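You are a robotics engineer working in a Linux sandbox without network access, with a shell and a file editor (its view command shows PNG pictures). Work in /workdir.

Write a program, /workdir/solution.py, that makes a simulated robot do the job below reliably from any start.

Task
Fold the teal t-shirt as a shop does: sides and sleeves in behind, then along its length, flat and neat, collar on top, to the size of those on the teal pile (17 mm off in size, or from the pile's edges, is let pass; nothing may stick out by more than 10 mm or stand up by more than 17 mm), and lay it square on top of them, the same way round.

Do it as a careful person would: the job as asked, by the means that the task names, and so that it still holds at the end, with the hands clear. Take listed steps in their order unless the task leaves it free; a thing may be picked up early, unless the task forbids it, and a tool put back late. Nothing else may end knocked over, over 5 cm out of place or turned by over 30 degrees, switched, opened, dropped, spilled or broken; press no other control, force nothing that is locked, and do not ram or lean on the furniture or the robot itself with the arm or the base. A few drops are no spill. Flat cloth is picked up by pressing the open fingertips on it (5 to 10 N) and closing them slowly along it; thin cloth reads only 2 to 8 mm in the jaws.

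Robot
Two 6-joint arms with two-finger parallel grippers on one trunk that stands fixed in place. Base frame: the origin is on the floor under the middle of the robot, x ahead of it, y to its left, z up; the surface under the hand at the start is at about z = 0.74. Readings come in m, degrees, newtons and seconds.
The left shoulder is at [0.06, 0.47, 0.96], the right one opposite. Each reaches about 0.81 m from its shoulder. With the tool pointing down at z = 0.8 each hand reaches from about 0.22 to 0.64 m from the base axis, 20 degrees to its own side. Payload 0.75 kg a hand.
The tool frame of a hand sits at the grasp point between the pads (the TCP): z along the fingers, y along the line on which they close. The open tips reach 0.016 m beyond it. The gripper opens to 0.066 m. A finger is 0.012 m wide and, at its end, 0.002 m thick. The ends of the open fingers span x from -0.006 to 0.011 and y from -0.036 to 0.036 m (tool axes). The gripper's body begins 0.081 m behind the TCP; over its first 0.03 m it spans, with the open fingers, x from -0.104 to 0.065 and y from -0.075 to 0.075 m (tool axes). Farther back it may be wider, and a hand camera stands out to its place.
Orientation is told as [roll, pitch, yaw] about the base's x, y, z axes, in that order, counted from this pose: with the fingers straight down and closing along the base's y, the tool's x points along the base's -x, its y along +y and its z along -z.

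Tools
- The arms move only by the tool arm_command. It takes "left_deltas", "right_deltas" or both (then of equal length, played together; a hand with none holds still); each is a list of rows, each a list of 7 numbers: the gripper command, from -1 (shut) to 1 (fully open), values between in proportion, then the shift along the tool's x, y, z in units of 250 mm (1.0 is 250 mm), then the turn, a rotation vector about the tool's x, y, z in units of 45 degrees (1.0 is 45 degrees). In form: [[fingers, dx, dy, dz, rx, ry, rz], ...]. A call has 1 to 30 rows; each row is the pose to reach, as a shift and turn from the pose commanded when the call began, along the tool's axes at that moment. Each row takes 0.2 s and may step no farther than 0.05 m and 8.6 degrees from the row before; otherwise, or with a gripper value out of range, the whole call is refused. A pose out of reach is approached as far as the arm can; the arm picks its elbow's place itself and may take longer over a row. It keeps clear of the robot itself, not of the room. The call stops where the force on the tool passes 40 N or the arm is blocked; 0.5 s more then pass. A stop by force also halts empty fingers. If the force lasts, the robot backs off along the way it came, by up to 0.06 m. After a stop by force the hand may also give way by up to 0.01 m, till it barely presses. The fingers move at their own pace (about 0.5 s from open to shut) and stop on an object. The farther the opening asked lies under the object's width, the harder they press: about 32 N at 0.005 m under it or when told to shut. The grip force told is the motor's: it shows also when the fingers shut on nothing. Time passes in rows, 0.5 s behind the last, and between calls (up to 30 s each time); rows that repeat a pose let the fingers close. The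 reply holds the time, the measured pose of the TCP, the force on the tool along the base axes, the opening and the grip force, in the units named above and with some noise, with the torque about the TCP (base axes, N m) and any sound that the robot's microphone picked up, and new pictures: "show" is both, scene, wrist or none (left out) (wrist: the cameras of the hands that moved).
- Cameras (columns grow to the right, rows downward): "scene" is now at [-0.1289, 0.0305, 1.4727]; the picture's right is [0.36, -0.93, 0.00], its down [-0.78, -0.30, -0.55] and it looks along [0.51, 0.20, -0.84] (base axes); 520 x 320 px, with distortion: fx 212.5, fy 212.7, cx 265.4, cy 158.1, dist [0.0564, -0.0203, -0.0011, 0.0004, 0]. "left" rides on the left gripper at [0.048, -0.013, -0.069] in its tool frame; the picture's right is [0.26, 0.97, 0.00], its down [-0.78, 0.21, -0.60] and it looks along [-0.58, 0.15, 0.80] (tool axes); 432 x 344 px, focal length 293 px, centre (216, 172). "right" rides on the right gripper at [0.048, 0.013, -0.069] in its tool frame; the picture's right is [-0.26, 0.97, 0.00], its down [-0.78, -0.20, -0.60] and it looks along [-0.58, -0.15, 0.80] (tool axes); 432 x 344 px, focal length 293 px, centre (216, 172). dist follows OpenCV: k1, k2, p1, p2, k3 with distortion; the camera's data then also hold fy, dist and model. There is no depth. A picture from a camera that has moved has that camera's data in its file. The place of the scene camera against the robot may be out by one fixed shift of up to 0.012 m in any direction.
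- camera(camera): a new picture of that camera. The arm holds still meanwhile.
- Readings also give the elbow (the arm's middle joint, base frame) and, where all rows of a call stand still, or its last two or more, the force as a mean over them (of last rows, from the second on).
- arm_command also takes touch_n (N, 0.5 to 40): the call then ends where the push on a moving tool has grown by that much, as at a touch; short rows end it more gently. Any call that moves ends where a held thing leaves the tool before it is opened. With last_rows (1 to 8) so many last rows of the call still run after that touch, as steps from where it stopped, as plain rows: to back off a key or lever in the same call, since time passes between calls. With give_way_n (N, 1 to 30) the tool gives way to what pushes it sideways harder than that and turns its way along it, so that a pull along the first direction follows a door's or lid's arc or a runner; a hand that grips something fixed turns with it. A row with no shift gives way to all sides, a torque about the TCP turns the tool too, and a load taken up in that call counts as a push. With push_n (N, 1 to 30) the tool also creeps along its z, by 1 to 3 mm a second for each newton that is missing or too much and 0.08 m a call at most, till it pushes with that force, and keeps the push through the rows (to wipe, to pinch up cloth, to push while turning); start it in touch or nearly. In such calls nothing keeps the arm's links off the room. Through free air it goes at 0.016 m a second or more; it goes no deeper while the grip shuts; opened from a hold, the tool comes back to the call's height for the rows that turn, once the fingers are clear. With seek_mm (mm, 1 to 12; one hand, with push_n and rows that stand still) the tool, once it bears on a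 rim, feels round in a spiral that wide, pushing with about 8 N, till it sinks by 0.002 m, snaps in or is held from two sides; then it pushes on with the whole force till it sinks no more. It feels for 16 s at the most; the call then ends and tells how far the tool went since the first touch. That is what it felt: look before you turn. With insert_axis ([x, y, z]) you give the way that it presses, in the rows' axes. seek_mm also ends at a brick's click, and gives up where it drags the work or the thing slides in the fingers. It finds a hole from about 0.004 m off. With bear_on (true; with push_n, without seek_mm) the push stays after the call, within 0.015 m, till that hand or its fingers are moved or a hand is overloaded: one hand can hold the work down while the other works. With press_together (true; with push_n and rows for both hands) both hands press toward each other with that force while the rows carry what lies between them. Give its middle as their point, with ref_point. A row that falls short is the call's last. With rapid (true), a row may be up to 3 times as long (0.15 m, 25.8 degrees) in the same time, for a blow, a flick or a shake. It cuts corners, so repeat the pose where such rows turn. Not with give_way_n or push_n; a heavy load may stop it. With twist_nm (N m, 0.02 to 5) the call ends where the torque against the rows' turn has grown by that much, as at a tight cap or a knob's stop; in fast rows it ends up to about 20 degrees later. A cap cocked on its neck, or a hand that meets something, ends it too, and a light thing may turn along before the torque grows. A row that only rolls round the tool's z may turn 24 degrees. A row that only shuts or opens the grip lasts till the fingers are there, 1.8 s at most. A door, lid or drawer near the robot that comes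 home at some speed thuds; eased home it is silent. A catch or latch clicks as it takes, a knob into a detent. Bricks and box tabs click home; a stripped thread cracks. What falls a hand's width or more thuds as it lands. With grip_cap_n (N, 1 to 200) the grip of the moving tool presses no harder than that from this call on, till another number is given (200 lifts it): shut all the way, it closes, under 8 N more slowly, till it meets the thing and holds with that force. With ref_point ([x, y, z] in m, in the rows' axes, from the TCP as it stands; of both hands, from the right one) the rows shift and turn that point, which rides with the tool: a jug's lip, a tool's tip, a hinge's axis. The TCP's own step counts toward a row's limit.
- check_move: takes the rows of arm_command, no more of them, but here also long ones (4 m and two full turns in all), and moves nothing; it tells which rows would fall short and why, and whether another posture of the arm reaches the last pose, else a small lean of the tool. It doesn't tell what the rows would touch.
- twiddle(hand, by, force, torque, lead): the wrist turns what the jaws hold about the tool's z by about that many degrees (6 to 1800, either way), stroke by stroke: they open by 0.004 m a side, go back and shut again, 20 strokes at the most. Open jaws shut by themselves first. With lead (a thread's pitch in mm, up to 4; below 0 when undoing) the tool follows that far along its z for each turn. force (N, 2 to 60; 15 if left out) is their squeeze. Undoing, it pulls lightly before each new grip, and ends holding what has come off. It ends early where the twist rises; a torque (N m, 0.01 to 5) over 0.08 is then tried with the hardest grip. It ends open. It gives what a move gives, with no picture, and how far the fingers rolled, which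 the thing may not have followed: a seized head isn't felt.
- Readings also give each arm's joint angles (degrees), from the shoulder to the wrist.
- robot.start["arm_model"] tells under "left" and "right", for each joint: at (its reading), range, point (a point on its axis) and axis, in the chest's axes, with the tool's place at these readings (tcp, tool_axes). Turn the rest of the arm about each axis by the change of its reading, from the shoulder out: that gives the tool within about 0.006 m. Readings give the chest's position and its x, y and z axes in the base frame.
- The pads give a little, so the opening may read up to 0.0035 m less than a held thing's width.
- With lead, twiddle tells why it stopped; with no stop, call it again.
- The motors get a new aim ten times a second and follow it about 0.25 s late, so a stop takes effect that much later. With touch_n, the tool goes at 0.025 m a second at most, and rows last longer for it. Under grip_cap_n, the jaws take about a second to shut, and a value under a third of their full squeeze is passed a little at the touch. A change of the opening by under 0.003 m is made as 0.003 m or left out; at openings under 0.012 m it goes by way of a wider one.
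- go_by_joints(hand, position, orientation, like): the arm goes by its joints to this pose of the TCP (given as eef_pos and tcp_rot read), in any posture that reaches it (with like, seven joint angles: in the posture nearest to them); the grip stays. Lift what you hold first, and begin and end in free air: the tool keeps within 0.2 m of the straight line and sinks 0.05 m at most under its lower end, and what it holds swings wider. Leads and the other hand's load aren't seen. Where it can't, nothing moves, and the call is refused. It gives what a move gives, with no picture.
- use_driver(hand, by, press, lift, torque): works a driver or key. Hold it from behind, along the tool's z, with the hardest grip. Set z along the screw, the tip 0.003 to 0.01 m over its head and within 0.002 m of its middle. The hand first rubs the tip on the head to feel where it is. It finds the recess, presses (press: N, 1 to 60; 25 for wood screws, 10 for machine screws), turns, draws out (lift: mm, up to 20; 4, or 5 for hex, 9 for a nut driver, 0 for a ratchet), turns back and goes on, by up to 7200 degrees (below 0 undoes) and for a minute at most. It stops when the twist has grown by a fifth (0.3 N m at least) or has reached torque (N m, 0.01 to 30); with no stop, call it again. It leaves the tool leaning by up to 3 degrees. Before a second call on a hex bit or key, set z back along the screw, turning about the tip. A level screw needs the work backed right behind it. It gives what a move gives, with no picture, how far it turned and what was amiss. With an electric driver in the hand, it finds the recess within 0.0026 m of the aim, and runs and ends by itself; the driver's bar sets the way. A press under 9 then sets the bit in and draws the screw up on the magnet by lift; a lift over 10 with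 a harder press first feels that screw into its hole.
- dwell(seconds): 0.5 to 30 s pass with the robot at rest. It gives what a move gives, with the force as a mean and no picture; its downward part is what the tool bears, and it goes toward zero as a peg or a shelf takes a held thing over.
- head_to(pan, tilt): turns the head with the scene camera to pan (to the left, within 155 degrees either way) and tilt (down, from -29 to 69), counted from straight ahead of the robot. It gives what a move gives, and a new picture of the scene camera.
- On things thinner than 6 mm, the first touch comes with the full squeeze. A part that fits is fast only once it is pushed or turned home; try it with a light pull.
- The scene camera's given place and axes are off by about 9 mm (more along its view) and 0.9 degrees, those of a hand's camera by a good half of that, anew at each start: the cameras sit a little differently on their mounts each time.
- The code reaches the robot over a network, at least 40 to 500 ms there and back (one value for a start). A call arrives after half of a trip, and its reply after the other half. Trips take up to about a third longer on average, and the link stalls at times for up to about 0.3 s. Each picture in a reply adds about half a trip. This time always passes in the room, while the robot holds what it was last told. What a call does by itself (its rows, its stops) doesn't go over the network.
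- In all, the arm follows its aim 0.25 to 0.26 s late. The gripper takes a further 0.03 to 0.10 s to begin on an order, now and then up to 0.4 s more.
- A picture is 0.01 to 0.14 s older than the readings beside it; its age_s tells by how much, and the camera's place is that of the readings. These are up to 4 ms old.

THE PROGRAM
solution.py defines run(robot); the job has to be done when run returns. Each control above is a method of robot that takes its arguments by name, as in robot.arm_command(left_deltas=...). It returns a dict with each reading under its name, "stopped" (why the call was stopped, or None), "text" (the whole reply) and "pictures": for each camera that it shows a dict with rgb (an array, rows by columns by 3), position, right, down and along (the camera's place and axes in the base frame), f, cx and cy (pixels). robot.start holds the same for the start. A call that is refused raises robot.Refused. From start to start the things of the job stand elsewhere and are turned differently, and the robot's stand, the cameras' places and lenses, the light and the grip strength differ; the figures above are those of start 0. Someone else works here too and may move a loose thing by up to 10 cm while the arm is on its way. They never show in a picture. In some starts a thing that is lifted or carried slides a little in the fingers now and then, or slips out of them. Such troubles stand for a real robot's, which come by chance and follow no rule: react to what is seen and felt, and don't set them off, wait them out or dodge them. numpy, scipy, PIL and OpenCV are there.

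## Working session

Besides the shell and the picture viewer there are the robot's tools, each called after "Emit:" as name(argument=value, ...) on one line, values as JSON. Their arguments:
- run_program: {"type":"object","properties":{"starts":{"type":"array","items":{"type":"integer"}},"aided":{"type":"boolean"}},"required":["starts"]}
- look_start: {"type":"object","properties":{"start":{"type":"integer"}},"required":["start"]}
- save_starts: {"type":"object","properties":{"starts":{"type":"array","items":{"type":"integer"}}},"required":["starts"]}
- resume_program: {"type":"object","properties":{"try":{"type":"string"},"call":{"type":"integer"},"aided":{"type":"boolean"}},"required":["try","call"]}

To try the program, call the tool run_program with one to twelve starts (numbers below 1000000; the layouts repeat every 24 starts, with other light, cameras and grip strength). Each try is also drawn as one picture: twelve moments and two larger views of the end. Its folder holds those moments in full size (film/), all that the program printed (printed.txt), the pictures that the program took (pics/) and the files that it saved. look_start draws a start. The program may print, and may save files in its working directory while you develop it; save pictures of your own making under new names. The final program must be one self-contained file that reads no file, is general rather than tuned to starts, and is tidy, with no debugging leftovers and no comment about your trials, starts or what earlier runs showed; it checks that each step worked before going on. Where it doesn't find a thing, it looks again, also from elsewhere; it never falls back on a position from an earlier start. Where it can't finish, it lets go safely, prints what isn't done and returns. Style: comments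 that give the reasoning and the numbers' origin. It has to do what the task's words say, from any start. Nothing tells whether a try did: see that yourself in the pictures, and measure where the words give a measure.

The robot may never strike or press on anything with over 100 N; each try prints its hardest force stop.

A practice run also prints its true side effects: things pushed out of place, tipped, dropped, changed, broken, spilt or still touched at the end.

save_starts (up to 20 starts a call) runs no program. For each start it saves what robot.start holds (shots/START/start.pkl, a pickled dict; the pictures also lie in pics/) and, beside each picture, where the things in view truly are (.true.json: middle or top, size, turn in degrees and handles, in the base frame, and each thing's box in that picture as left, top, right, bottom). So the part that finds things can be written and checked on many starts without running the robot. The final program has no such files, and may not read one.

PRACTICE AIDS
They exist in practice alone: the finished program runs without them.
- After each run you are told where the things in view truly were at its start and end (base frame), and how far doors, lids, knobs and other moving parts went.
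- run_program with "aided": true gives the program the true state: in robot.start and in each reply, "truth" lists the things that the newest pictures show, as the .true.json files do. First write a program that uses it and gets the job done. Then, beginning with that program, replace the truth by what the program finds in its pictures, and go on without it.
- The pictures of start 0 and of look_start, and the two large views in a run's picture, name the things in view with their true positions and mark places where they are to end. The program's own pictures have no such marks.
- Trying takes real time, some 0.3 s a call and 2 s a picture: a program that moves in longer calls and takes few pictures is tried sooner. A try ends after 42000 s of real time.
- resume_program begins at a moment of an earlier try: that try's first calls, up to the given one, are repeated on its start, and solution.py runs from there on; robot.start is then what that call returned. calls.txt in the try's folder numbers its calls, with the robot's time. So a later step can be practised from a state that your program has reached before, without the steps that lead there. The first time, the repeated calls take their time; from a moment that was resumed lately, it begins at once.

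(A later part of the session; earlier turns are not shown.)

View /tmp/a.png

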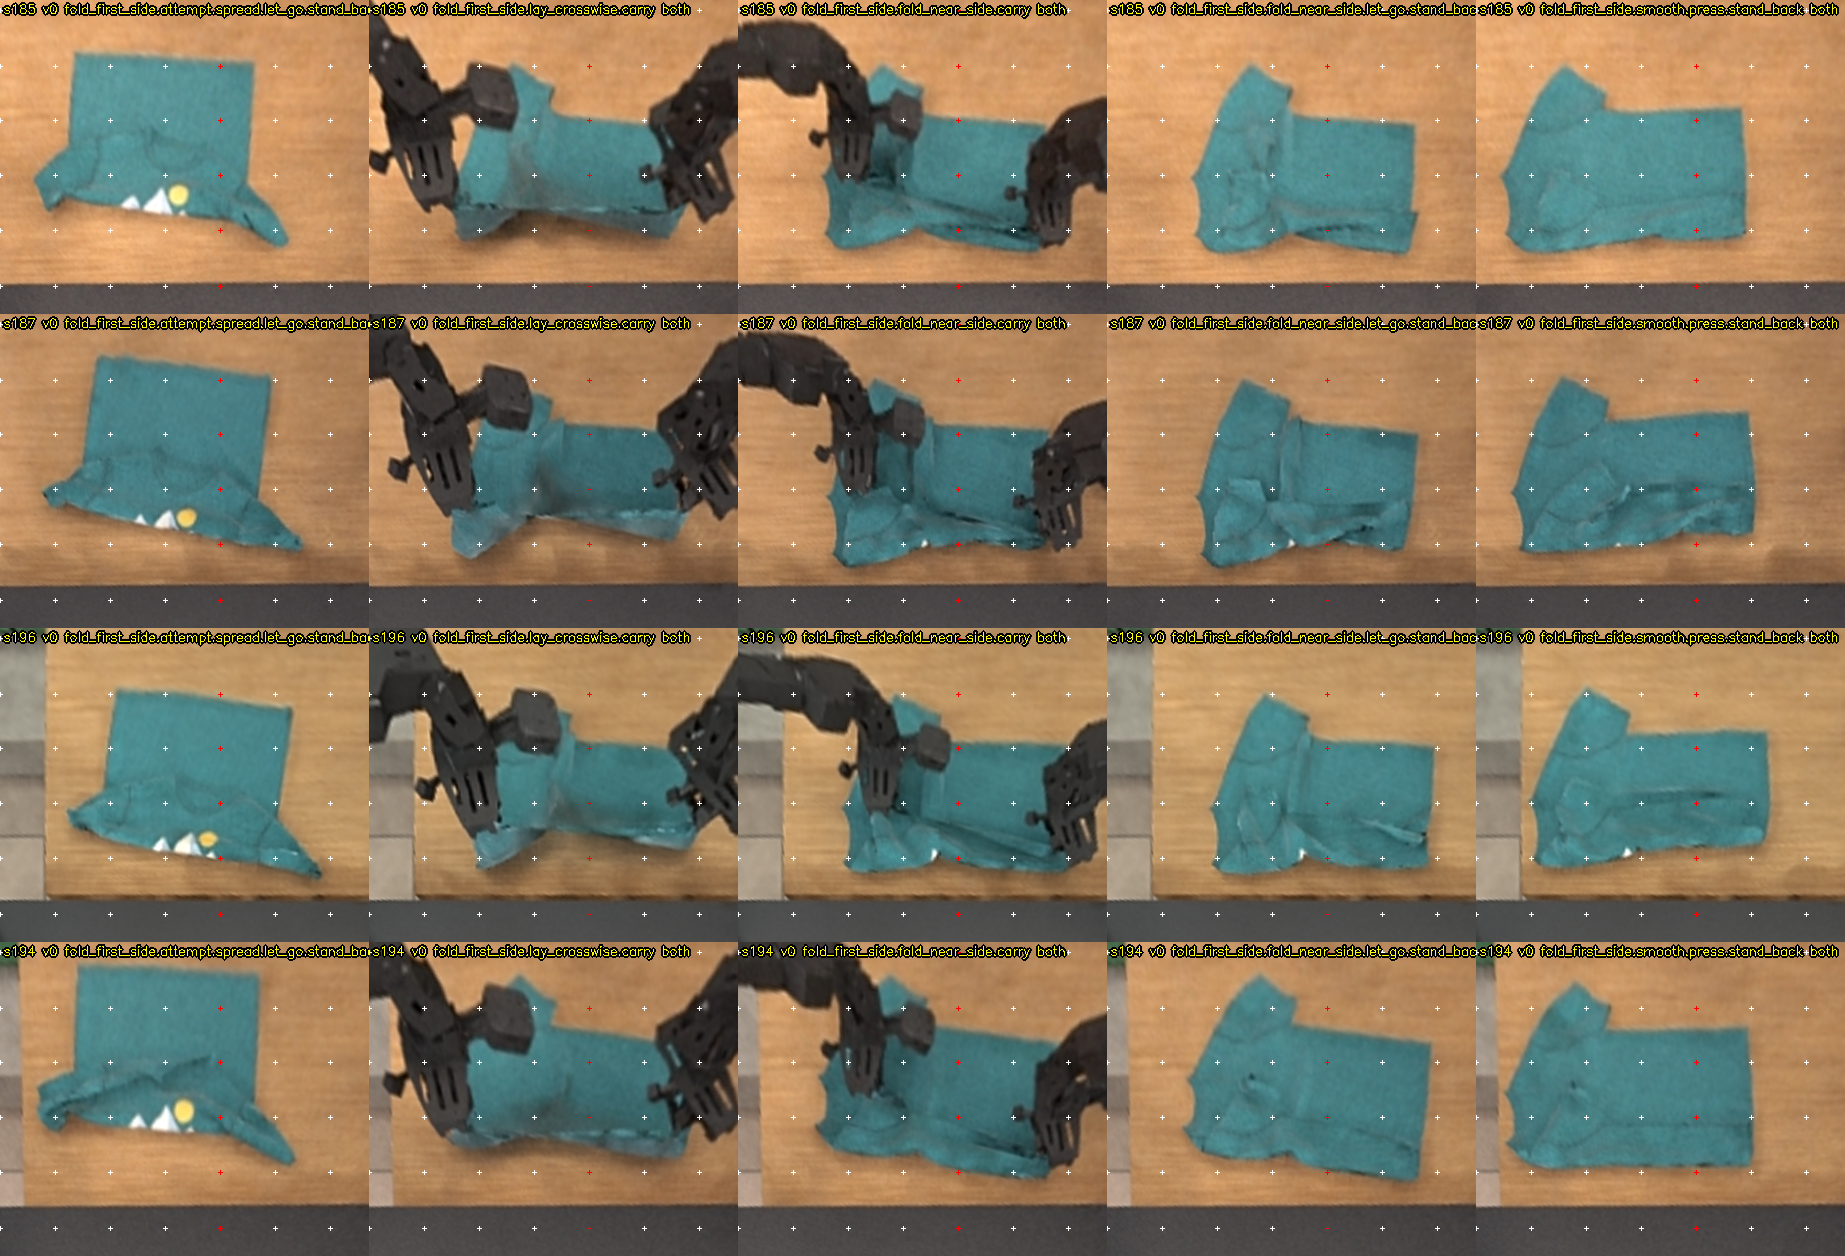

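View /tmp/c.png

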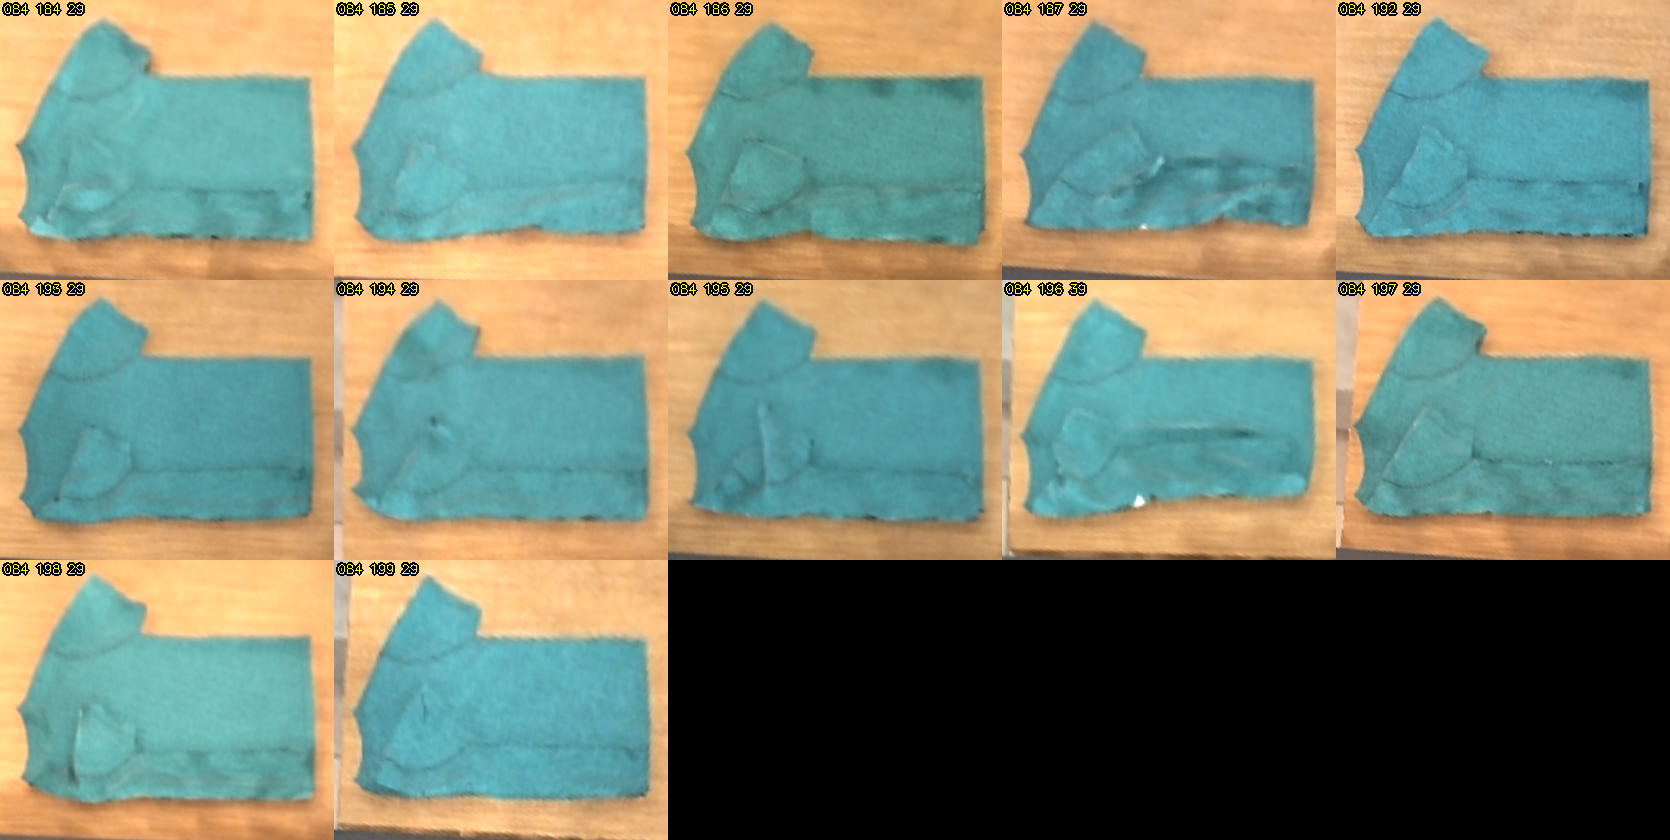

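```bash
cd /workdir && wc -l src/*.py && cat src/a_base.py
```

```text
  205 src/a_base.py
  165 src/b_vision.py
  776 src/c_job.py
   98 src/z_dev.py
 1244 total
"""Folds the teal t-shirt and lays it on the teal pile."""
import math
import re
from collections import namedtuple

import cv2
import numpy as np
from scipy.optimize import least_squares
from scipy.spatial.transform import Rotation
from scipy.stats import siegelslopes

HANDS = ('left', 'right')
SIDE = {'left': 1, 'right': -1}
SHOULDER = {hand: np.array([0.06, 0.47 * SIDE[hand], 0.96]) for hand in HANDS}
TABLE = 0.74
TIP = 0.016          # the fingertips reach this far beyond the TCP
OPEN = 0.066
UP = np.array([0.0, 0.0, 1.0])

# Where a hand is to be: its fingertips, its tool axes and its opening (None keeps it).
Pose = namedtuple('Pose', 'tip axes gap', defaults=[None])


class Trouble(Exception):
    """A step did not work."""


# ---------------------------------------------------------------- geometry

def unit(v):
    return v / np.linalg.norm(v)


def heading(v):
    return math.degrees(math.atan2(v[1], v[0]))


def direction(degrees):
    return np.array([math.cos(math.radians(degrees)), math.sin(math.radians(degrees))])


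def left_of(v):
    return np.array([-v[1], v[0]])


def wrap(degrees):
    return (degrees + 180) % 360 - 180


def over(xy, height):
    """The point at this height over the table."""
    return np.array([xy[0], xy[1], TABLE + height])


def tool_axes(roll_pitch_yaw):
    return Rotation.from_euler('xyz', roll_pitch_yaw, degrees=True).as_matrix() @ np.diag([-1.0, 1.0, -1.0])


def leaned(axes, toward, degrees):
    """The same tool with its wrist leaning toward a level direction."""
    return Rotation.from_rotvec(np.append(left_of(toward), 0) * math.radians(degrees)).as_matrix() @ axes


def pitched(yaw, degrees=0.0):
    """Fingers pointing down and this far ahead; the two fingertips stay level."""
    return leaned(tool_axes([0, 0, yaw]), -direction(yaw), degrees)


def bearing(hand, point):
    return heading(np.asarray(point)[:2] - SHOULDER[hand][:2])


def posture(hand, tip, axes):
    """The span from shoulder to wrist (m), the shoulder's dip, the wrist's bend and the last joint's twist.

    From the arm model: the wrist lies 0.2 m behind the TCP, the upper arm is 0.306 m long and
    cranked by 11.3 degrees, and the forearm is 0.3 m long.
    """
    wrist = tip - (0.2 + TIP) * axes[:, 2] - SHOULDER[hand]
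    span = np.linalg.norm(wrist)
    dip = math.acos(wrist[2] / span) - math.acos(min(1.0, (0.3058 ** 2 + span ** 2 - 0.3 ** 2) / (2 * 0.3058 * span)))
    forearm = unit(wrist - 0.3058 * np.append(math.sin(dip) * unit(wrist[:2]), math.cos(dip)))
    hinge = np.cross(forearm, axes[:, 2])
    return (span, math.degrees(dip) - 11.3, math.degrees(math.acos(np.clip(forearm @ axes[:, 2], -1, 1))),
            math.degrees(math.atan2(hinge @ axes[:, 0], hinge @ axes[:, 1])))


def twist(hand, pose):
    return posture(hand, pose.tip, pose.axes)[3]


def slack(hand, tip, axes):
    """How far a pose is inside the arm's reach (m; a degree at a joint counts as a millimetre).

    The shoulder dips by 70 degrees and the wrist bends by 126; 3 degrees of each are kept in hand.
    """
    span, dip, bend, _ = posture(hand, tip, axes)
    return min(0.6 - span, 0.001 * (67 - dip), 0.001 * (123 - bend))


def reaching(hand, tip, axes, least=0.0, gap=None):
    """The pose with the least lean toward the hand's shoulder that is within reach."""
    tip = np.asarray(tip, float)
    back = -direction(bearing(hand, tip))
    # Of the poses that reach, max takes the first.
    return max((Pose(tip, leaned(axes, back, lean), gap) for lean in np.arange(least, 80, 2.0)),
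               key=lambda pose: min(slack(hand, tip, pose.axes), 0.004))


def level(hand, tip, yaw, pitch):
    """Tool axes that reach with the least change of pitch, so that both fingertips touch down together."""
    sign = 1 if abs(wrap(bearing(hand, tip) - yaw)) <= 90 else -1
    # Pressing aims some 15 mm beyond the table; of the pitches that reach there, max takes the first.
    return max((pitched(yaw, tried) for tried in np.arange(pitch, 52 * sign, 2.0 * sign)),
               key=lambda axes: min(slack(hand, tip + 0.015 * axes[:, 2], axes), 0.002))


# ---------------------------------------------------------------- motion

class Arms:
    """Moves the hands along lines between poses and keeps the newest readings."""

    def __init__(self, robot):
        self.robot = robot
        self.reading = robot.start
        self.aim = {hand: self.pose(hand)._replace(gap=OPEN) for hand in HANDS}

    def pose(self, hand):
        axes = tool_axes(self.reading[hand + '_tcp_rot'])
        return Pose(np.array(self.reading[hand + '_eef_pos']) + TIP * axes[:, 2], axes)

    def tip(self, hand):
        return self.pose(hand).tip

    def gap(self, hand):
        return self.reading[hand + '_finger_gap']

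    def holds(self, hand):
        """Shut on nothing the jaws read 0; a mere edge of cloth reads 0.5 mm, a big wad still under 20 mm."""
        return 0.0002 < self.gap(hand) < 0.02

    def move(self, *stations, step=0.048, turn=8.4, **options):
        """Goes through the stations, each {hand: Pose}, by at most step (m) and turn (degrees) a row."""
        hands = list(stations[0])
        rows = {hand: [self.aim[hand]] for hand in hands}
        for station in stations:
            legs = {hand: self._leg(hand, rows[hand][-1], station[hand]) for hand in hands}
            count = max(1, *(math.ceil(max(length / step, angle / turn)) for length, angle, _ in legs.values()))
            for hand in hands:
                rows[hand] += [legs[hand][2](i / count) for i in range(1, count + 1)]
        show = options.pop('show', 'none')
        total = len(rows[hands[0]]) - 1
        # A call takes 30 rows; the fast turns of free moves are kept under half a turn a call.
        most = 30 if 'push_n' in options else 21
        for first in range(0, total, most):
            last = min(first + most, total)
            deltas = {hand + '_deltas': [self._row(rows[hand][first], pose) for pose in rows[hand][first + 1:last + 1]]
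                      for hand in hands}
            self.reading = self.robot.arm_command(**deltas, **options, show=show if last == total else 'none')
            shortfall = {hand: float(metres) for hand, metres in
                         re.findall(r'(left|right) hand out of reach.*?short by ([\d.]+) m', self.reading['text'])}
            # Falling short by no more than the arms sag anyway does no harm.
            cut_short = self.reading['stopped'] or max(shortfall.values(), default=0) > 0.02
            for hand in hands:
                self.aim[hand] = rows[hand][last]
                if cut_short or shortfall.get(hand, 0) > 0.008 or 'push_n' in options:
                    # Such a call ends elsewhere than its rows say, and the next one counts from there.
                    self.aim[hand] = self.pose(hand)._replace(gap=self.aim[hand].gap)
            if cut_short:
                return False
        return True

    def free(self, hand, pose):
        """Gets a hand that was stopped back to a pose in free air: up and open first, then by its joints."""
        stuck = self.pose(hand)
        self.move({hand: Pose(stuck.tip - 0.03 * stuck.axes[:, 2] + 0.08 * UP, stuck.axes, OPEN)})
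        angles = Rotation.from_matrix(pose.axes @ np.diag([-1.0, 1.0, -1.0])).as_euler('xyz', degrees=True)
        self.reading = self.robot.go_by_joints(hand=hand, position=(pose.tip - TIP * pose.axes[:, 2]).tolist(),
                                               orientation=angles.tolist(), like=[0, 0, 0, 90, 0, 60, 0])
        self.aim[hand] = pose
        if self.reading['stopped']:
            raise Trouble('a hand is stuck')

    @staticmethod
    def _leg(hand, start, end):
        """Length, turn and course of the straight way of the TCP between two poses."""
        begin = start.tip - TIP * start.axes[:, 2]
        shift = end.tip - TIP * end.axes[:, 2] - begin
        spin = Rotation.from_matrix(start.axes.T @ end.axes).as_rotvec()
        turn = twist(hand, start) - twist(hand, end) + bearing(hand, end.tip) - bearing(hand, start.tip)
        if abs(turn) > 120 and turn * (start.axes @ spin)[2] < 0:
            spin *= 1 - 2 * math.pi / np.linalg.norm(spin)      # the short way round would pass the joint's end
        opening = 0.0 if end.gap is None else end.gap - start.gap

        def at(share):
            axes = start.axes @ Rotation.from_rotvec(spin * share).as_matrix()
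            return Pose(begin + shift * share + TIP * axes[:, 2], axes, start.gap + opening * share)
        return np.linalg.norm(shift), math.degrees(np.linalg.norm(spin)), at

    @staticmethod
    def _row(origin, pose):
        shift = origin.axes.T @ (pose.tip - origin.tip - TIP * (pose.axes - origin.axes)[:, 2])
        spin = Rotation.from_matrix(origin.axes.T @ pose.axes).as_rotvec(degrees=True)
        return [float(v) for v in (np.clip(2 * pose.gap / OPEN - 1, -1, 1), *(shift / 0.25), *(spin / 45))]
```

```bash
cd /workdir && sed -n 1,420p src/c_job.py
```

```text
# ---------------------------------------------------------------- the job

# The goods' sizes: a shirt of the pile, the pile of three, and the loose shirt when it lies flat.
PILE_WIDTH, PILE_LENGTH, PILE_HEIGHT = 0.189, 0.229, 0.062
HALF_BODY, SHIRT_LENGTH = 0.1625, 0.44
# The folds, each at the cuffs and at the hem. They are round, and relax by some 20 mm in all when the
# shirt is turned over. The strip tapers, so that its hem half will lie hidden under its collar half.
NEAR_FOLD = 0.09, 0.085         # from the shirt's middle
STRIP = 0.166, 0.153            # from the near fold to the far one
HEM_SHORT = 0.016               # the hem ends this far short of the collar's tips
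# Where the hands let go of the crease, from the pile's near end: the crease lies 27 mm behind the
# fingertips, and the shirt, which is thicker at one side, settles 3 degrees clockwise of the hands.
LAY = 0.027, 0.004, 3
HEAD = -15, 47                  # pan and tilt that take in all that the arms reach
TABLE_GRID = grid_round((0.56, -0.2), (0.36, 0.65), 0.002)
RIGHT_CAMERA = np.array([0.048, 0.013, -0.069])
RIGHT_CAMERA_AXES = np.array([[-0.26, 0.97, 0.0], [-0.78, -0.2, -0.6], [-0.58, -0.15, 0.8]])

# A corner to pinch: where the scene camera sees it, the direction in which it is the outermost bit,
# the way from it to the middle of the grip, the direction of the outer finger, how the hand stands,
# the height of its outline, the most that the jaws may read, and whether it is a rounded right angle.
Corner = namedtuple('Corner', 'place outward inset outer yaw pitch roll opening height thickest shape',
                    defaults=[0.0, 0.0, 0.04, 0.004, 0.02, 'pointed'])


class Frame(namedtuple('Frame', 'origin along')):
    """A level frame; `across` points to the left of `along`."""

    @property
    def across(self):
        return left_of(self.along)

    def at(self, along, across):
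        return self.origin + along * self.along + across * self.across

    def of(self, points):
        return (np.asarray(points)[..., :2] - self.origin) @ np.column_stack([self.along, self.across])

    def turn_to(self, other):
        return wrap(heading(other.along) - heading(self.along))

    def way_to(self, other):
        """What `moved` takes to arrive at the other frame."""
        return (*self.of(other.origin), self.turn_to(other))

    def near(self, other, distance, degrees):
        return np.linalg.norm(self.origin - other.origin) < distance and abs(self.turn_to(other)) < degrees

    def moved(self, along, across=0.0, turn=0.0):
        return Frame(self.at(along, across), direction(heading(self.along) + turn))

    def rim(self, outline, side, places):
        """How far the outline reaches to the left (side 1) or right (side -1) at these places along the frame."""
        along, across = self.of(outline).T
        return np.array([np.max(side * across[np.abs(along - place) < 0.005], initial=0.0) for place in places])

    def toward(self, other, share):
        return Frame(self.origin + (other.origin - self.origin) * share,
                     direction(heading(self.along) + self.turn_to(other) * share))


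# Side by side where both hands reach them: the folded shirt before it is turned over, and the pile.
STAGE = Frame(np.array([0.36, 0.1]), direction(-15))
BENCH = Frame(np.array([0.375, -0.19]), direction(0))


def print_frame(hills):
    """The frame of a folded shirt, toward its collar, by its print.

    On the pile's shirts the hills lie 50 mm behind the middle and 4 mm to its left. They taper toward
    the collar, and their long axis is 1.9 degrees off the shirt's width.
    """
    middle = hills.mean(0)
    up = np.linalg.svd(hills - middle, full_matrices=False)[2][1]
    along = direction(heading(up * np.sign(np.sum(((hills - middle) @ up) ** 3))) + 1.9)
    return Frame(middle, along).moved(0.05, -0.004)


def folded_shirts(view, grid, height):
    """The frame and the outline of each shirt in view that lies folded with its print on top."""
    # The print may cut an outline into pieces.
    pieces = [piece for piece in view.patches(grid, height) if area(piece) > 0.002]
    outlines = [np.concatenate([other for other in pieces if np.linalg.norm(other.mean(0) - piece.mean(0)) < 0.17])
                for piece in pieces]
    return [(print_frame(hills), outline) for outline in outlines if area(outline) > 0.015
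            for hills in white_hills(view, outline, height)]


def pile_corners(pile, margin=0.0):
    return np.array([pile.at(a * (PILE_LENGTH / 2 + margin), b * (PILE_WIDTH / 2 + margin)) for a in (-1, 1) for b in (-1, 1)])


CLEAR = 0.045       # the fingertips lie up to 20 mm from where they are read and seen


class Stroke(namedtuple('Stroke', 'pile side length bend')):
    """A push of the pile with the right hand's two open fingertips.

    It goes toward side (degrees from the pile's collar) and turns the pile by bend (degrees a metre).
    """

    def frame(self, gone):
        """The pile's middle and the direction of the push, when the stroke has gone this far."""
        turn = self.bend * gone
        return self.pile.moved(0, 0, self.side + turn / 2).moved(gone, 0, turn / 2)

    def end(self):
        return self.frame(self.length).moved(0, 0, -self.side)

    def pusher(self, gone, clear=0.0):
        """To bend the pile's way, the push has to pass its middle by the curvature times its half depth squared.

        The fingers widen upward; pitched, only their tips touch. From behind the wrist has less room for that.
        """
        frame = self.frame(gone)
        depth, pitch = (PILE_WIDTH / 2, 26) if self.side else (PILE_LENGTH / 2, 18)
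        return Pose(over(frame.at(-depth - clear, -depth ** 2 * math.radians(self.bend)), 0.018), pitched(heading(frame.along), pitch))

    def possible(self, margin):
        """Within reach, over the table (its near edge lies at x < 0.225) and clear of the robot, which ends at y = -0.7."""
        for gone, clear in ((0, CLEAR), (0, 0), (self.length, 0)):
            tip, axes, _ = self.pusher(gone, clear)
            span, _, bend, turn = posture('right', tip, axes)
            if min(0.625 + clear - span, max(tip[0] - 0.275, min(tip[0] - 0.24, -0.7 - tip[1])),
                   0.002 * (126 - bend), 0.002 * (172 - abs(turn))) < margin:
                return False
        return True


def way_home(pile, home, most=4, margin=0.0, bound=np.inf):
    """The best of the ways of up to so many strokes that bring the pile home: its cost and its strokes.

    The cost is the miss in metres, with 30 degrees as 4 cm, and 7 mm or more for each stroke; ways
    that cost more than bound are of no interest. The pile stays on the fingers round a bend of 400
    degrees a metre. It ends some 15 mm from where a stroke should take it, so later ones need that room.
    """
    distance = np.linalg.norm(pile.origin - home.origin)
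    best = math.hypot(distance, pile.turn_to(home) * 0.04 / 30), []
    if not most or max(0.007 * math.ceil(distance / 0.24), distance - 0.24 * most) > min(bound, best[0]):
        return best
    for side in (-90, 0, 90):
        ahead = pile.moved(0, 0, side).of(home.origin)[0]
        lengths = {min(distance, longest) for longest in (0.24, 0.14, 0.07)[:most] if ahead > 0.02}
        # To turn the pile, the first stroke may also take it beyond home.
        for length in sorted(lengths | ({0.05, 0.1} if not margin and abs(ahead) < 0.07 else set()), reverse=True):
            for turn in (0, -13, 13, -26, 26, -39, 39):
                stroke = Stroke(pile, side, length, turn / length)
                price = 0.007 + 0.004 * (stroke.bend / 400) ** 2
                if abs(stroke.bend) < 400 and stroke.possible(margin):
                    cost, rest = way_home(stroke.end(), home, most - 1, 0.015, min(bound, best[0]) - price)
                    if cost + price < best[0]:
                        best = cost + price, [stroke, *rest]
    return best


class Job:
    def __init__(self, robot):
        self.robot = robot
        self.arms = Arms(robot)
        self.correction = {camera: np.zeros(6) for camera in ('scene', *HANDS)}
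        self.pile = self.home = None
        self.laid = None        # once the shirt lies on the pile: the way from the frame of its print to the pile's
        self.way = []           # the stations through which the cloth was carried since it was pinched

    # ---- looking

    def view(self, camera):
        return View(self.arms.reading['pictures'][camera], self.correction[camera])

    def look_down(self, frame, height):
        """The right hand's view from 0.37 m straight above, with the frame's length between the open fingers."""
        aimed = np.column_stack([np.append(frame.along, 0), np.append(-frame.across, 0), -UP])
        axes = aimed @ Rotation.from_matrix(RIGHT_CAMERA_AXES).as_matrix()
        station = {'right': Pose(over(frame.origin, height + 0.37) - axes @ (RIGHT_CAMERA - TIP * UP), axes, OPEN)}
        self.arms.move(station, station)
        self.arms.move(self.against_trail(station), show='wrist')
        return self.view('right')

    def stand_back(self, *before, hands=HANDS):
        """Takes the hands up and aside, where they hide neither the shirt nor the pile."""
        aside = {h: Pose(np.array([0.3, 0.45 * SIDE[h], 1.12]), pitched(-20 * SIDE[h], 25), OPEN) for h in hands}
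        if self.arms.move(*before, aside, show='scene'):
            return
        for hand in hands:
            self.arms.free(hand, aside[hand])
        self.arms.move(aside, show='scene')

    def seek(self, what, find):
        """What find makes of the newest scene picture; failing that, of new ones from here and from other sides."""
        found = find(self.view('scene'))
        for pan, tilt in (0, 0), (-25, 0), (25, 5), (-45, -10), (0, 15):
            if found is not None:
                break
            found = find(View(self.robot.head_to(pan=HEAD[0] + pan, tilt=HEAD[1] + tilt)['pictures']['scene'], self.correction['scene']))
            self.arms.reading = self.robot.head_to(pan=HEAD[0], tilt=HEAD[1])
        if found is None:
            raise Trouble(what + ' is not in view')
        return found

    def shirt(self, height=0.005):
        """The outline of the loose shirt: the largest teal patch beside the pile."""
        pile = np.array([over(corner, z) for corner in pile_corners(self.pile, 0.02) for z in (0, PILE_HEIGHT)])
        return self.seek('the shirt', lambda view: next(
            (patch for patch in view.patches(TABLE_GRID, height, pile) if area(patch) > 0.008), None))

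    def calibrate(self):
        """Finds how the cameras sit, by showing them the shut fingertips at places all over the table."""
        self.stand_back()
        self.arms.reading = self.robot.head_to(pan=HEAD[0], tilt=HEAD[1])
        empty = self.view('scene')
        tips, pixels, close_ups = [], [], {hand: [] for hand in HANDS}
        for places in (((0.27, 0.22), (0.27, -0.15)), ((0.42, 0.2), (0.45, -0.2)), ((0.58, 0.15), (0.6, -0.2)),
                       ((0.55, 0.03), (0.66, -0.42)), ((0.27, 0.05), (0.6, -0.6))):
            station = {h: reaching(h, over(place, 0.12), pitched(-70 * SIDE[h], 30), gap=0.0)
                       for h, place in zip(HANDS, places)}
            self.arms.move(station, station, show='both')
            for hand in HANDS:
                close_ups[hand].append(self.arms.reading['pictures'][hand])
                pixel = fingertip_pixel(self.view('scene'), empty, self.arms.pose(hand))
                if pixel is not None:
                    tips.append(visible_tip(self.arms.pose(hand)))
                    pixels.append(pixel)
        if tips:
            self.correction['scene'] = scene_correction(empty.picture, np.array(tips), np.array(pixels))
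        for hand in HANDS:
            self.correction[hand] = wrist_correction(close_ups[hand], self.arms.pose(hand))
        self.stand_back()

    def folded(self, height, near=None):
        """The frame of the folded shirt nearest to a place, or else of the one that is best centred on its print."""
        def find(view):
            found = folded_shirts(view, TABLE_GRID, height)
            misses = [np.linalg.norm(frame.origin - (outline.mean(0) if near is None else near)) for frame, outline in found]
            return found[np.argmin(misses)][0] if found and min(misses) < (0.05 if near is None else 0.3) else None
        return self.seek('a folded shirt with its print on top', find)

    def find_pile(self, near=None):
        if self.laid is None:
            self.pile = self.folded(PILE_HEIGHT - 0.003, near)
        else:
            self.pile = self.folded(PILE_HEIGHT + 0.026, near).moved(*self.laid)

    def track_pile(self):
        """Looks for the pile anew; where someone else has put it meanwhile is its new place."""
        left = self.pile
        self.find_pile(left.origin)
        if not self.pile.near(left, 0.015, 8):
            self.home = Frame(self.home.origin + self.pile.origin - left.origin,
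                              direction(heading(self.home.along) + left.turn_to(self.pile)))

    # ---- gripping

    @staticmethod
    def grip_axes(hand, corner, place, extra_roll):
        return leaned(level(hand, over(place, 0.002), corner.yaw, corner.pitch), corner.outer, corner.roll + extra_roll)

    def corner_close_up(self, hand, corner):
        """The corner as the hand's own camera sees it, or None."""
        window = 0.05 if corner.shape == 'rounded' else 0.035
        patches = self.view(hand).patches(grid_round(corner.place, 0.07, 0.001), corner.height)
        if corner.shape == 'rounded':
            inside = tuple(corner.place - 0.03 * corner.outward)
            patches = sorted(patches, key=lambda p: cv2.pointPolygonTest(p.astype(np.float32), inside, True))[-1:]
        near = [p[np.linalg.norm(p - corner.place, axis=1) < window] for p in patches]
        if not any(len(p) for p in near):
            return None
        near = np.concatenate(near)
        if corner.shape == 'rounded':
            sides = [direction(heading(corner.outward) + turn) for turn in (-45, 45)]
            found = sum((near @ side).max() * side for side in sides)
        else:
            # A rolled-up cuff ends bluntly: take the middle of that end.
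            found = farthest(near, corner.outward, 0.008 if corner.shape == 'rolled' else 0.002)
        return found if np.linalg.norm(found - corner.place) < window - 0.004 else None

    def pinch(self, corners, hover=0.035, via=()):
        """Pinches corners off the table, {hand: Corner}, and tells where they lay; a hand that misses aims anew."""
        arms = self.arms
        corners, places = dict(corners), {}
        self.way = []
        for attempt, extra_roll in enumerate((0, 4, -3, 7)):
            def above(height, gap):
                return {h: Pose(over(c.place + c.inset, height), self.grip_axes(h, c, c.place + c.inset, extra_roll), gap)
                        for h, c in corners.items()}
            if not arms.move(*([*via, above(hover + 0.04, OPEN)] if attempt == 0 else []), above(hover + 0.007, OPEN), show='wrist'):
                raise Trouble('a corner cannot be reached')
            for hand, corner in corners.items():
                found = self.corner_close_up(hand, corner)
                if found is None:
                    raise Trouble('a corner is not where it was seen')
                corners[hand] = corner._replace(place=found)
            # The soft joints trail their aim by millimetres: take that out on the way down, twice.
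            for height in (0.024, 0.011):
                station = {}
                for hand, corner in corners.items():
                    aim = over(corner.place + corner.inset, height) - 0.9 * (arms.tip(hand) - arms.aim[hand].tip)
                    axes = self.grip_axes(hand, corner, aim[:2], extra_roll)
                    # Pressing goes on along the fingers, by about 8 mm.
                    station[hand] = Pose(aim - np.append(0.008 * axes[:2, 2], 0), axes, corner.opening)
                arms.move(station, show='wrist' if height < 0.02 else 'none')
            # Press, then close along the table; a hair's shift in each row keeps it to its 0.2 s.
            closing = [{h: Pose(p.tip + 0.0006 * (i % 2 == 0) * p.axes[:, 0], p.axes, share * p.gap) for h, p in station.items()}
                       for i, share in enumerate((0.6, 0.2, 0, 0, 0))]
            arms.move(*[station] * 5, *closing, push_n=min(6 + attempt, 8), show='both')
            places.update({hand: corner.place for hand, corner in corners.items()})
            for hand, corner in list(corners.items()):
                if not arms.holds(hand) or arms.gap(hand) < 0.0008:
                    corners[hand] = corner._replace(inset=corner.inset - 0.003 * corner.outer)
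                elif arms.gap(hand) > corner.thickest and attempt < 2:
                    corners[hand] = corner._replace(inset=corner.inset + 0.004 * corner.outer)
                else:
                    del corners[hand]
            if not corners:
                return places
            # Opening wide on the table would drag the cloth along.
            arms.move(*({h: Pose(arms.aim[h].tip + rise * UP, arms.aim[h].axes, 0.013) for h in corners} for rise in (0.01, 0.04)))
        raise Trouble('the cloth does not come into the fingers')

    def carry(self, *stations, **options):
        """Moves with cloth in the hands and checks that it is still there."""
        self.way += [{h: self.arms.aim[h] for h in stations[0]}, *stations]
        done = self.arms.move(*stations, **options)
        if not all(self.arms.holds(hand) for hand in stations[0]):
            raise Trouble('the cloth slipped out of the fingers')
        if not done:
            raise Trouble('a move was cut short')

    def against_trail(self, station):
        """The station, aimed beyond by as much as the soft joints now trail their aim."""
        return {h: reaching(h, p.tip - 0.9 * (self.arms.tip(h) - self.arms.aim[h].tip), p.axes, gap=p.gap)
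                for h, p in station.items()}

    def let_go(self, **sweeps):
        """Opens a little, brushes each hand's pinched end flat by its sweep, and stands back."""
        self.way = []
        held = dict(self.arms.aim)
        self.stand_back(*({h: reaching(h, p.tip + np.append(sweeps.get(h, np.zeros(2)) * share + [0, aside * SIDE[h]], rise), p.axes, gap=gap)
                           for h, p in held.items()}
                          for share, rise, aside, gap in ((0, 0.001, 0, 0.012), (0.5, 0.002, 0, 0.025), (1, 0.004, 0, None),
                                                          (1, 0.07, 0, None), (1, 0.14, 0.06, None))))

    def put_down(self):
        """After a mishap: takes what is still held back the way it came, and lets go."""
        if self.way and any(self.arms.holds(hand) for hand in HANDS):
            reached = np.argmin([sum(np.linalg.norm(p.tip - self.arms.tip(h)) for h, p in station.items()) for station in self.way])
            self.arms.move(*({h: reaching(h, p.tip + 0.02 * UP, p.axes) for h, p in station.items()}
                             for station in self.way[reached::-1]), step=0.035)
        self.let_go()

    def attempt(self, step, tries=3):
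        """Does a step; after a mishap it puts the cloth down and begins the step again with a new look."""
        for left in reversed(range(tries)):
            try:
                self.track_pile()
                return step()
            except Trouble:
                self.put_down()
                if not left:
                    raise

    # ---- the steps

    def spread(self):
        """Lifts the heap by its outermost bits, the sleeves, shakes it out and draws it onto the table."""
        heap = self.shirt(0.01)
        corners = {}
        # The right hand bites less deep, since a corner of the hem lies 40 mm inside that sleeve's end.
        for hand, way, inset, opening in ('left', 140, 0.018, 0.055), ('right', -100, 0.014, 0.046):
            place = farthest(heap, direction(way))
            inward = unit(heap.mean(0) - place)
            corners[hand] = Corner(place, direction(way), inset * inward, -inward, bearing(hand, place), pitch=14, opening=opening)
        self.pinch(corners, hover=0.06)

        def apart(x, half, height, pitch, yaw=50, y=0.0, turn=0):
            return {h: reaching(h, over((x, y) + SIDE[h] * half * direction(90 + turn), height),
                                pitched(turn - SIDE[h] * yaw, pitch)) for h in HANDS}
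        off = {h: Pose(self.arms.tip(h) + [0, 0.01 * SIDE[h], 0.09], self.arms.aim[h].axes) for h in HANDS}
        self.carry(off, apart(0.458, 0.18, 0.42, 50), apart(0.458, 0.216, 0.42, 50))
        if self.arms.tip('left')[1] - self.arms.tip('right')[1] < 2 * 0.216 - 0.02:
            raise Trouble('the hands hold more than the sleeves')
        shakes = [apart(0.458, 0.206, 0.5, 50), apart(0.458, 0.186, 0.36, 50)] * 2
        self.carry(*shakes, apart(0.458, 0.206, 0.42, 50), apart(0.458, 0.216, 0.42, 50), step=0.149, turn=25, rapid=True)
        self.carry(apart(0.635, 0.214, 0.33, 58, 35, 0.012, -12), apart(0.4, 0.218, 0.055, 20, 50, 0.063, -12),
                   apart(0.325, 0.219, 0.017, 15, 50, 0.08, -12))
        self.let_go()

    def pinch_open_side(self):
        """Takes the right cuff and hem corner of the shirt that lies spread, hem away from the robot."""
        outline = self.shirt()
        hem_left, hem_right = farthest(outline, direction(28)), farthest(outline, direction(-52))
        if abs(np.linalg.norm(hem_left - hem_right) - 2 * HALF_BODY) > 0.03:
            raise Trouble('the shirt did not come open')
        leftward = unit(hem_left - hem_right)
        ahead = -left_of(leftward)
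        outward = unit(farthest(outline, -leftward) - (hem_right - 0.22 * ahead + 0.05 * leftward))
        cuff = farthest(outline, outward)
        self.pinch({'left': Corner(cuff, outward, -0.003 * outward, outward, bearing('left', cuff), pitch=14, roll=7,
                                   opening=0.034, height=0.008, thickest=0.0045, shape='rolled'),
                    'right': Corner(hem_right, unit(ahead - leftward), 0.007 * leftward - 0.014 * ahead, -leftward, 20)},
                   via=[{'left': reaching('left', over((0.30, 0.0), 0.16), pitched(-60), 15),
                         'right': reaching('right', over((0.52, -0.2), 0.16), pitched(25), 15)}])
        self.carry({h: Pose(self.arms.tip(h) + 0.055 * UP, self.arms.aim[h].axes) for h in HANDS},
                   {'left': reaching('left', over((0.31, 0.03), 0.24), pitched(-66), 25),
                    'right': reaching('right', over((0.56, -0.14), 0.18), pitched(0), 25)}, step=0.045)

    def lay_crosswise(self):
        """Hangs the shirt by one side's cuff and hem corner and draws it across the table."""
        def hanging(x, y, height, lean, hem_lower, hem_ahead=0.0, span=0.285):
            half = math.sqrt(span ** 2 - hem_lower ** 2) / 2
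            return {'left': reaching('left', over((x, y + half), height), pitched(-75), lean),
                    'right': reaching('right', over((x + hem_ahead, y - half), height - hem_lower), pitched(-60), lean)}
        # The cuff lies 83 mm farther out than the hem, so it hangs straight with the hem that much lower.
        self.carry(hanging(0.46, 0.01, 0.4, 25, 0.083, 0.03), hanging(0.5, 0.01, 0.52, 45, 0.083), step=0.045)
        # Tilted toward the collar, it lets shoulders that still lie over the back fall open.
        self.carry(hanging(0.5, 0.01, 0.51, 45, 0.04), hanging(0.68, 0.02, 0.5, 60, 0.04), hanging(0.68, 0.02, 0.46, 60, 0.04), step=0.04)
        self.carry(hanging(0.48, 0.015, 0.32, 25, 0.04, 0.015, 0.3), hanging(0.25, 0.01, 0.19, 0, 0.072, 0.025, 0.32), step=0.04, show='scene')

    def fold_near_side(self):
        """Lays the side that still hangs from the hands over onto the shirt's back."""
```

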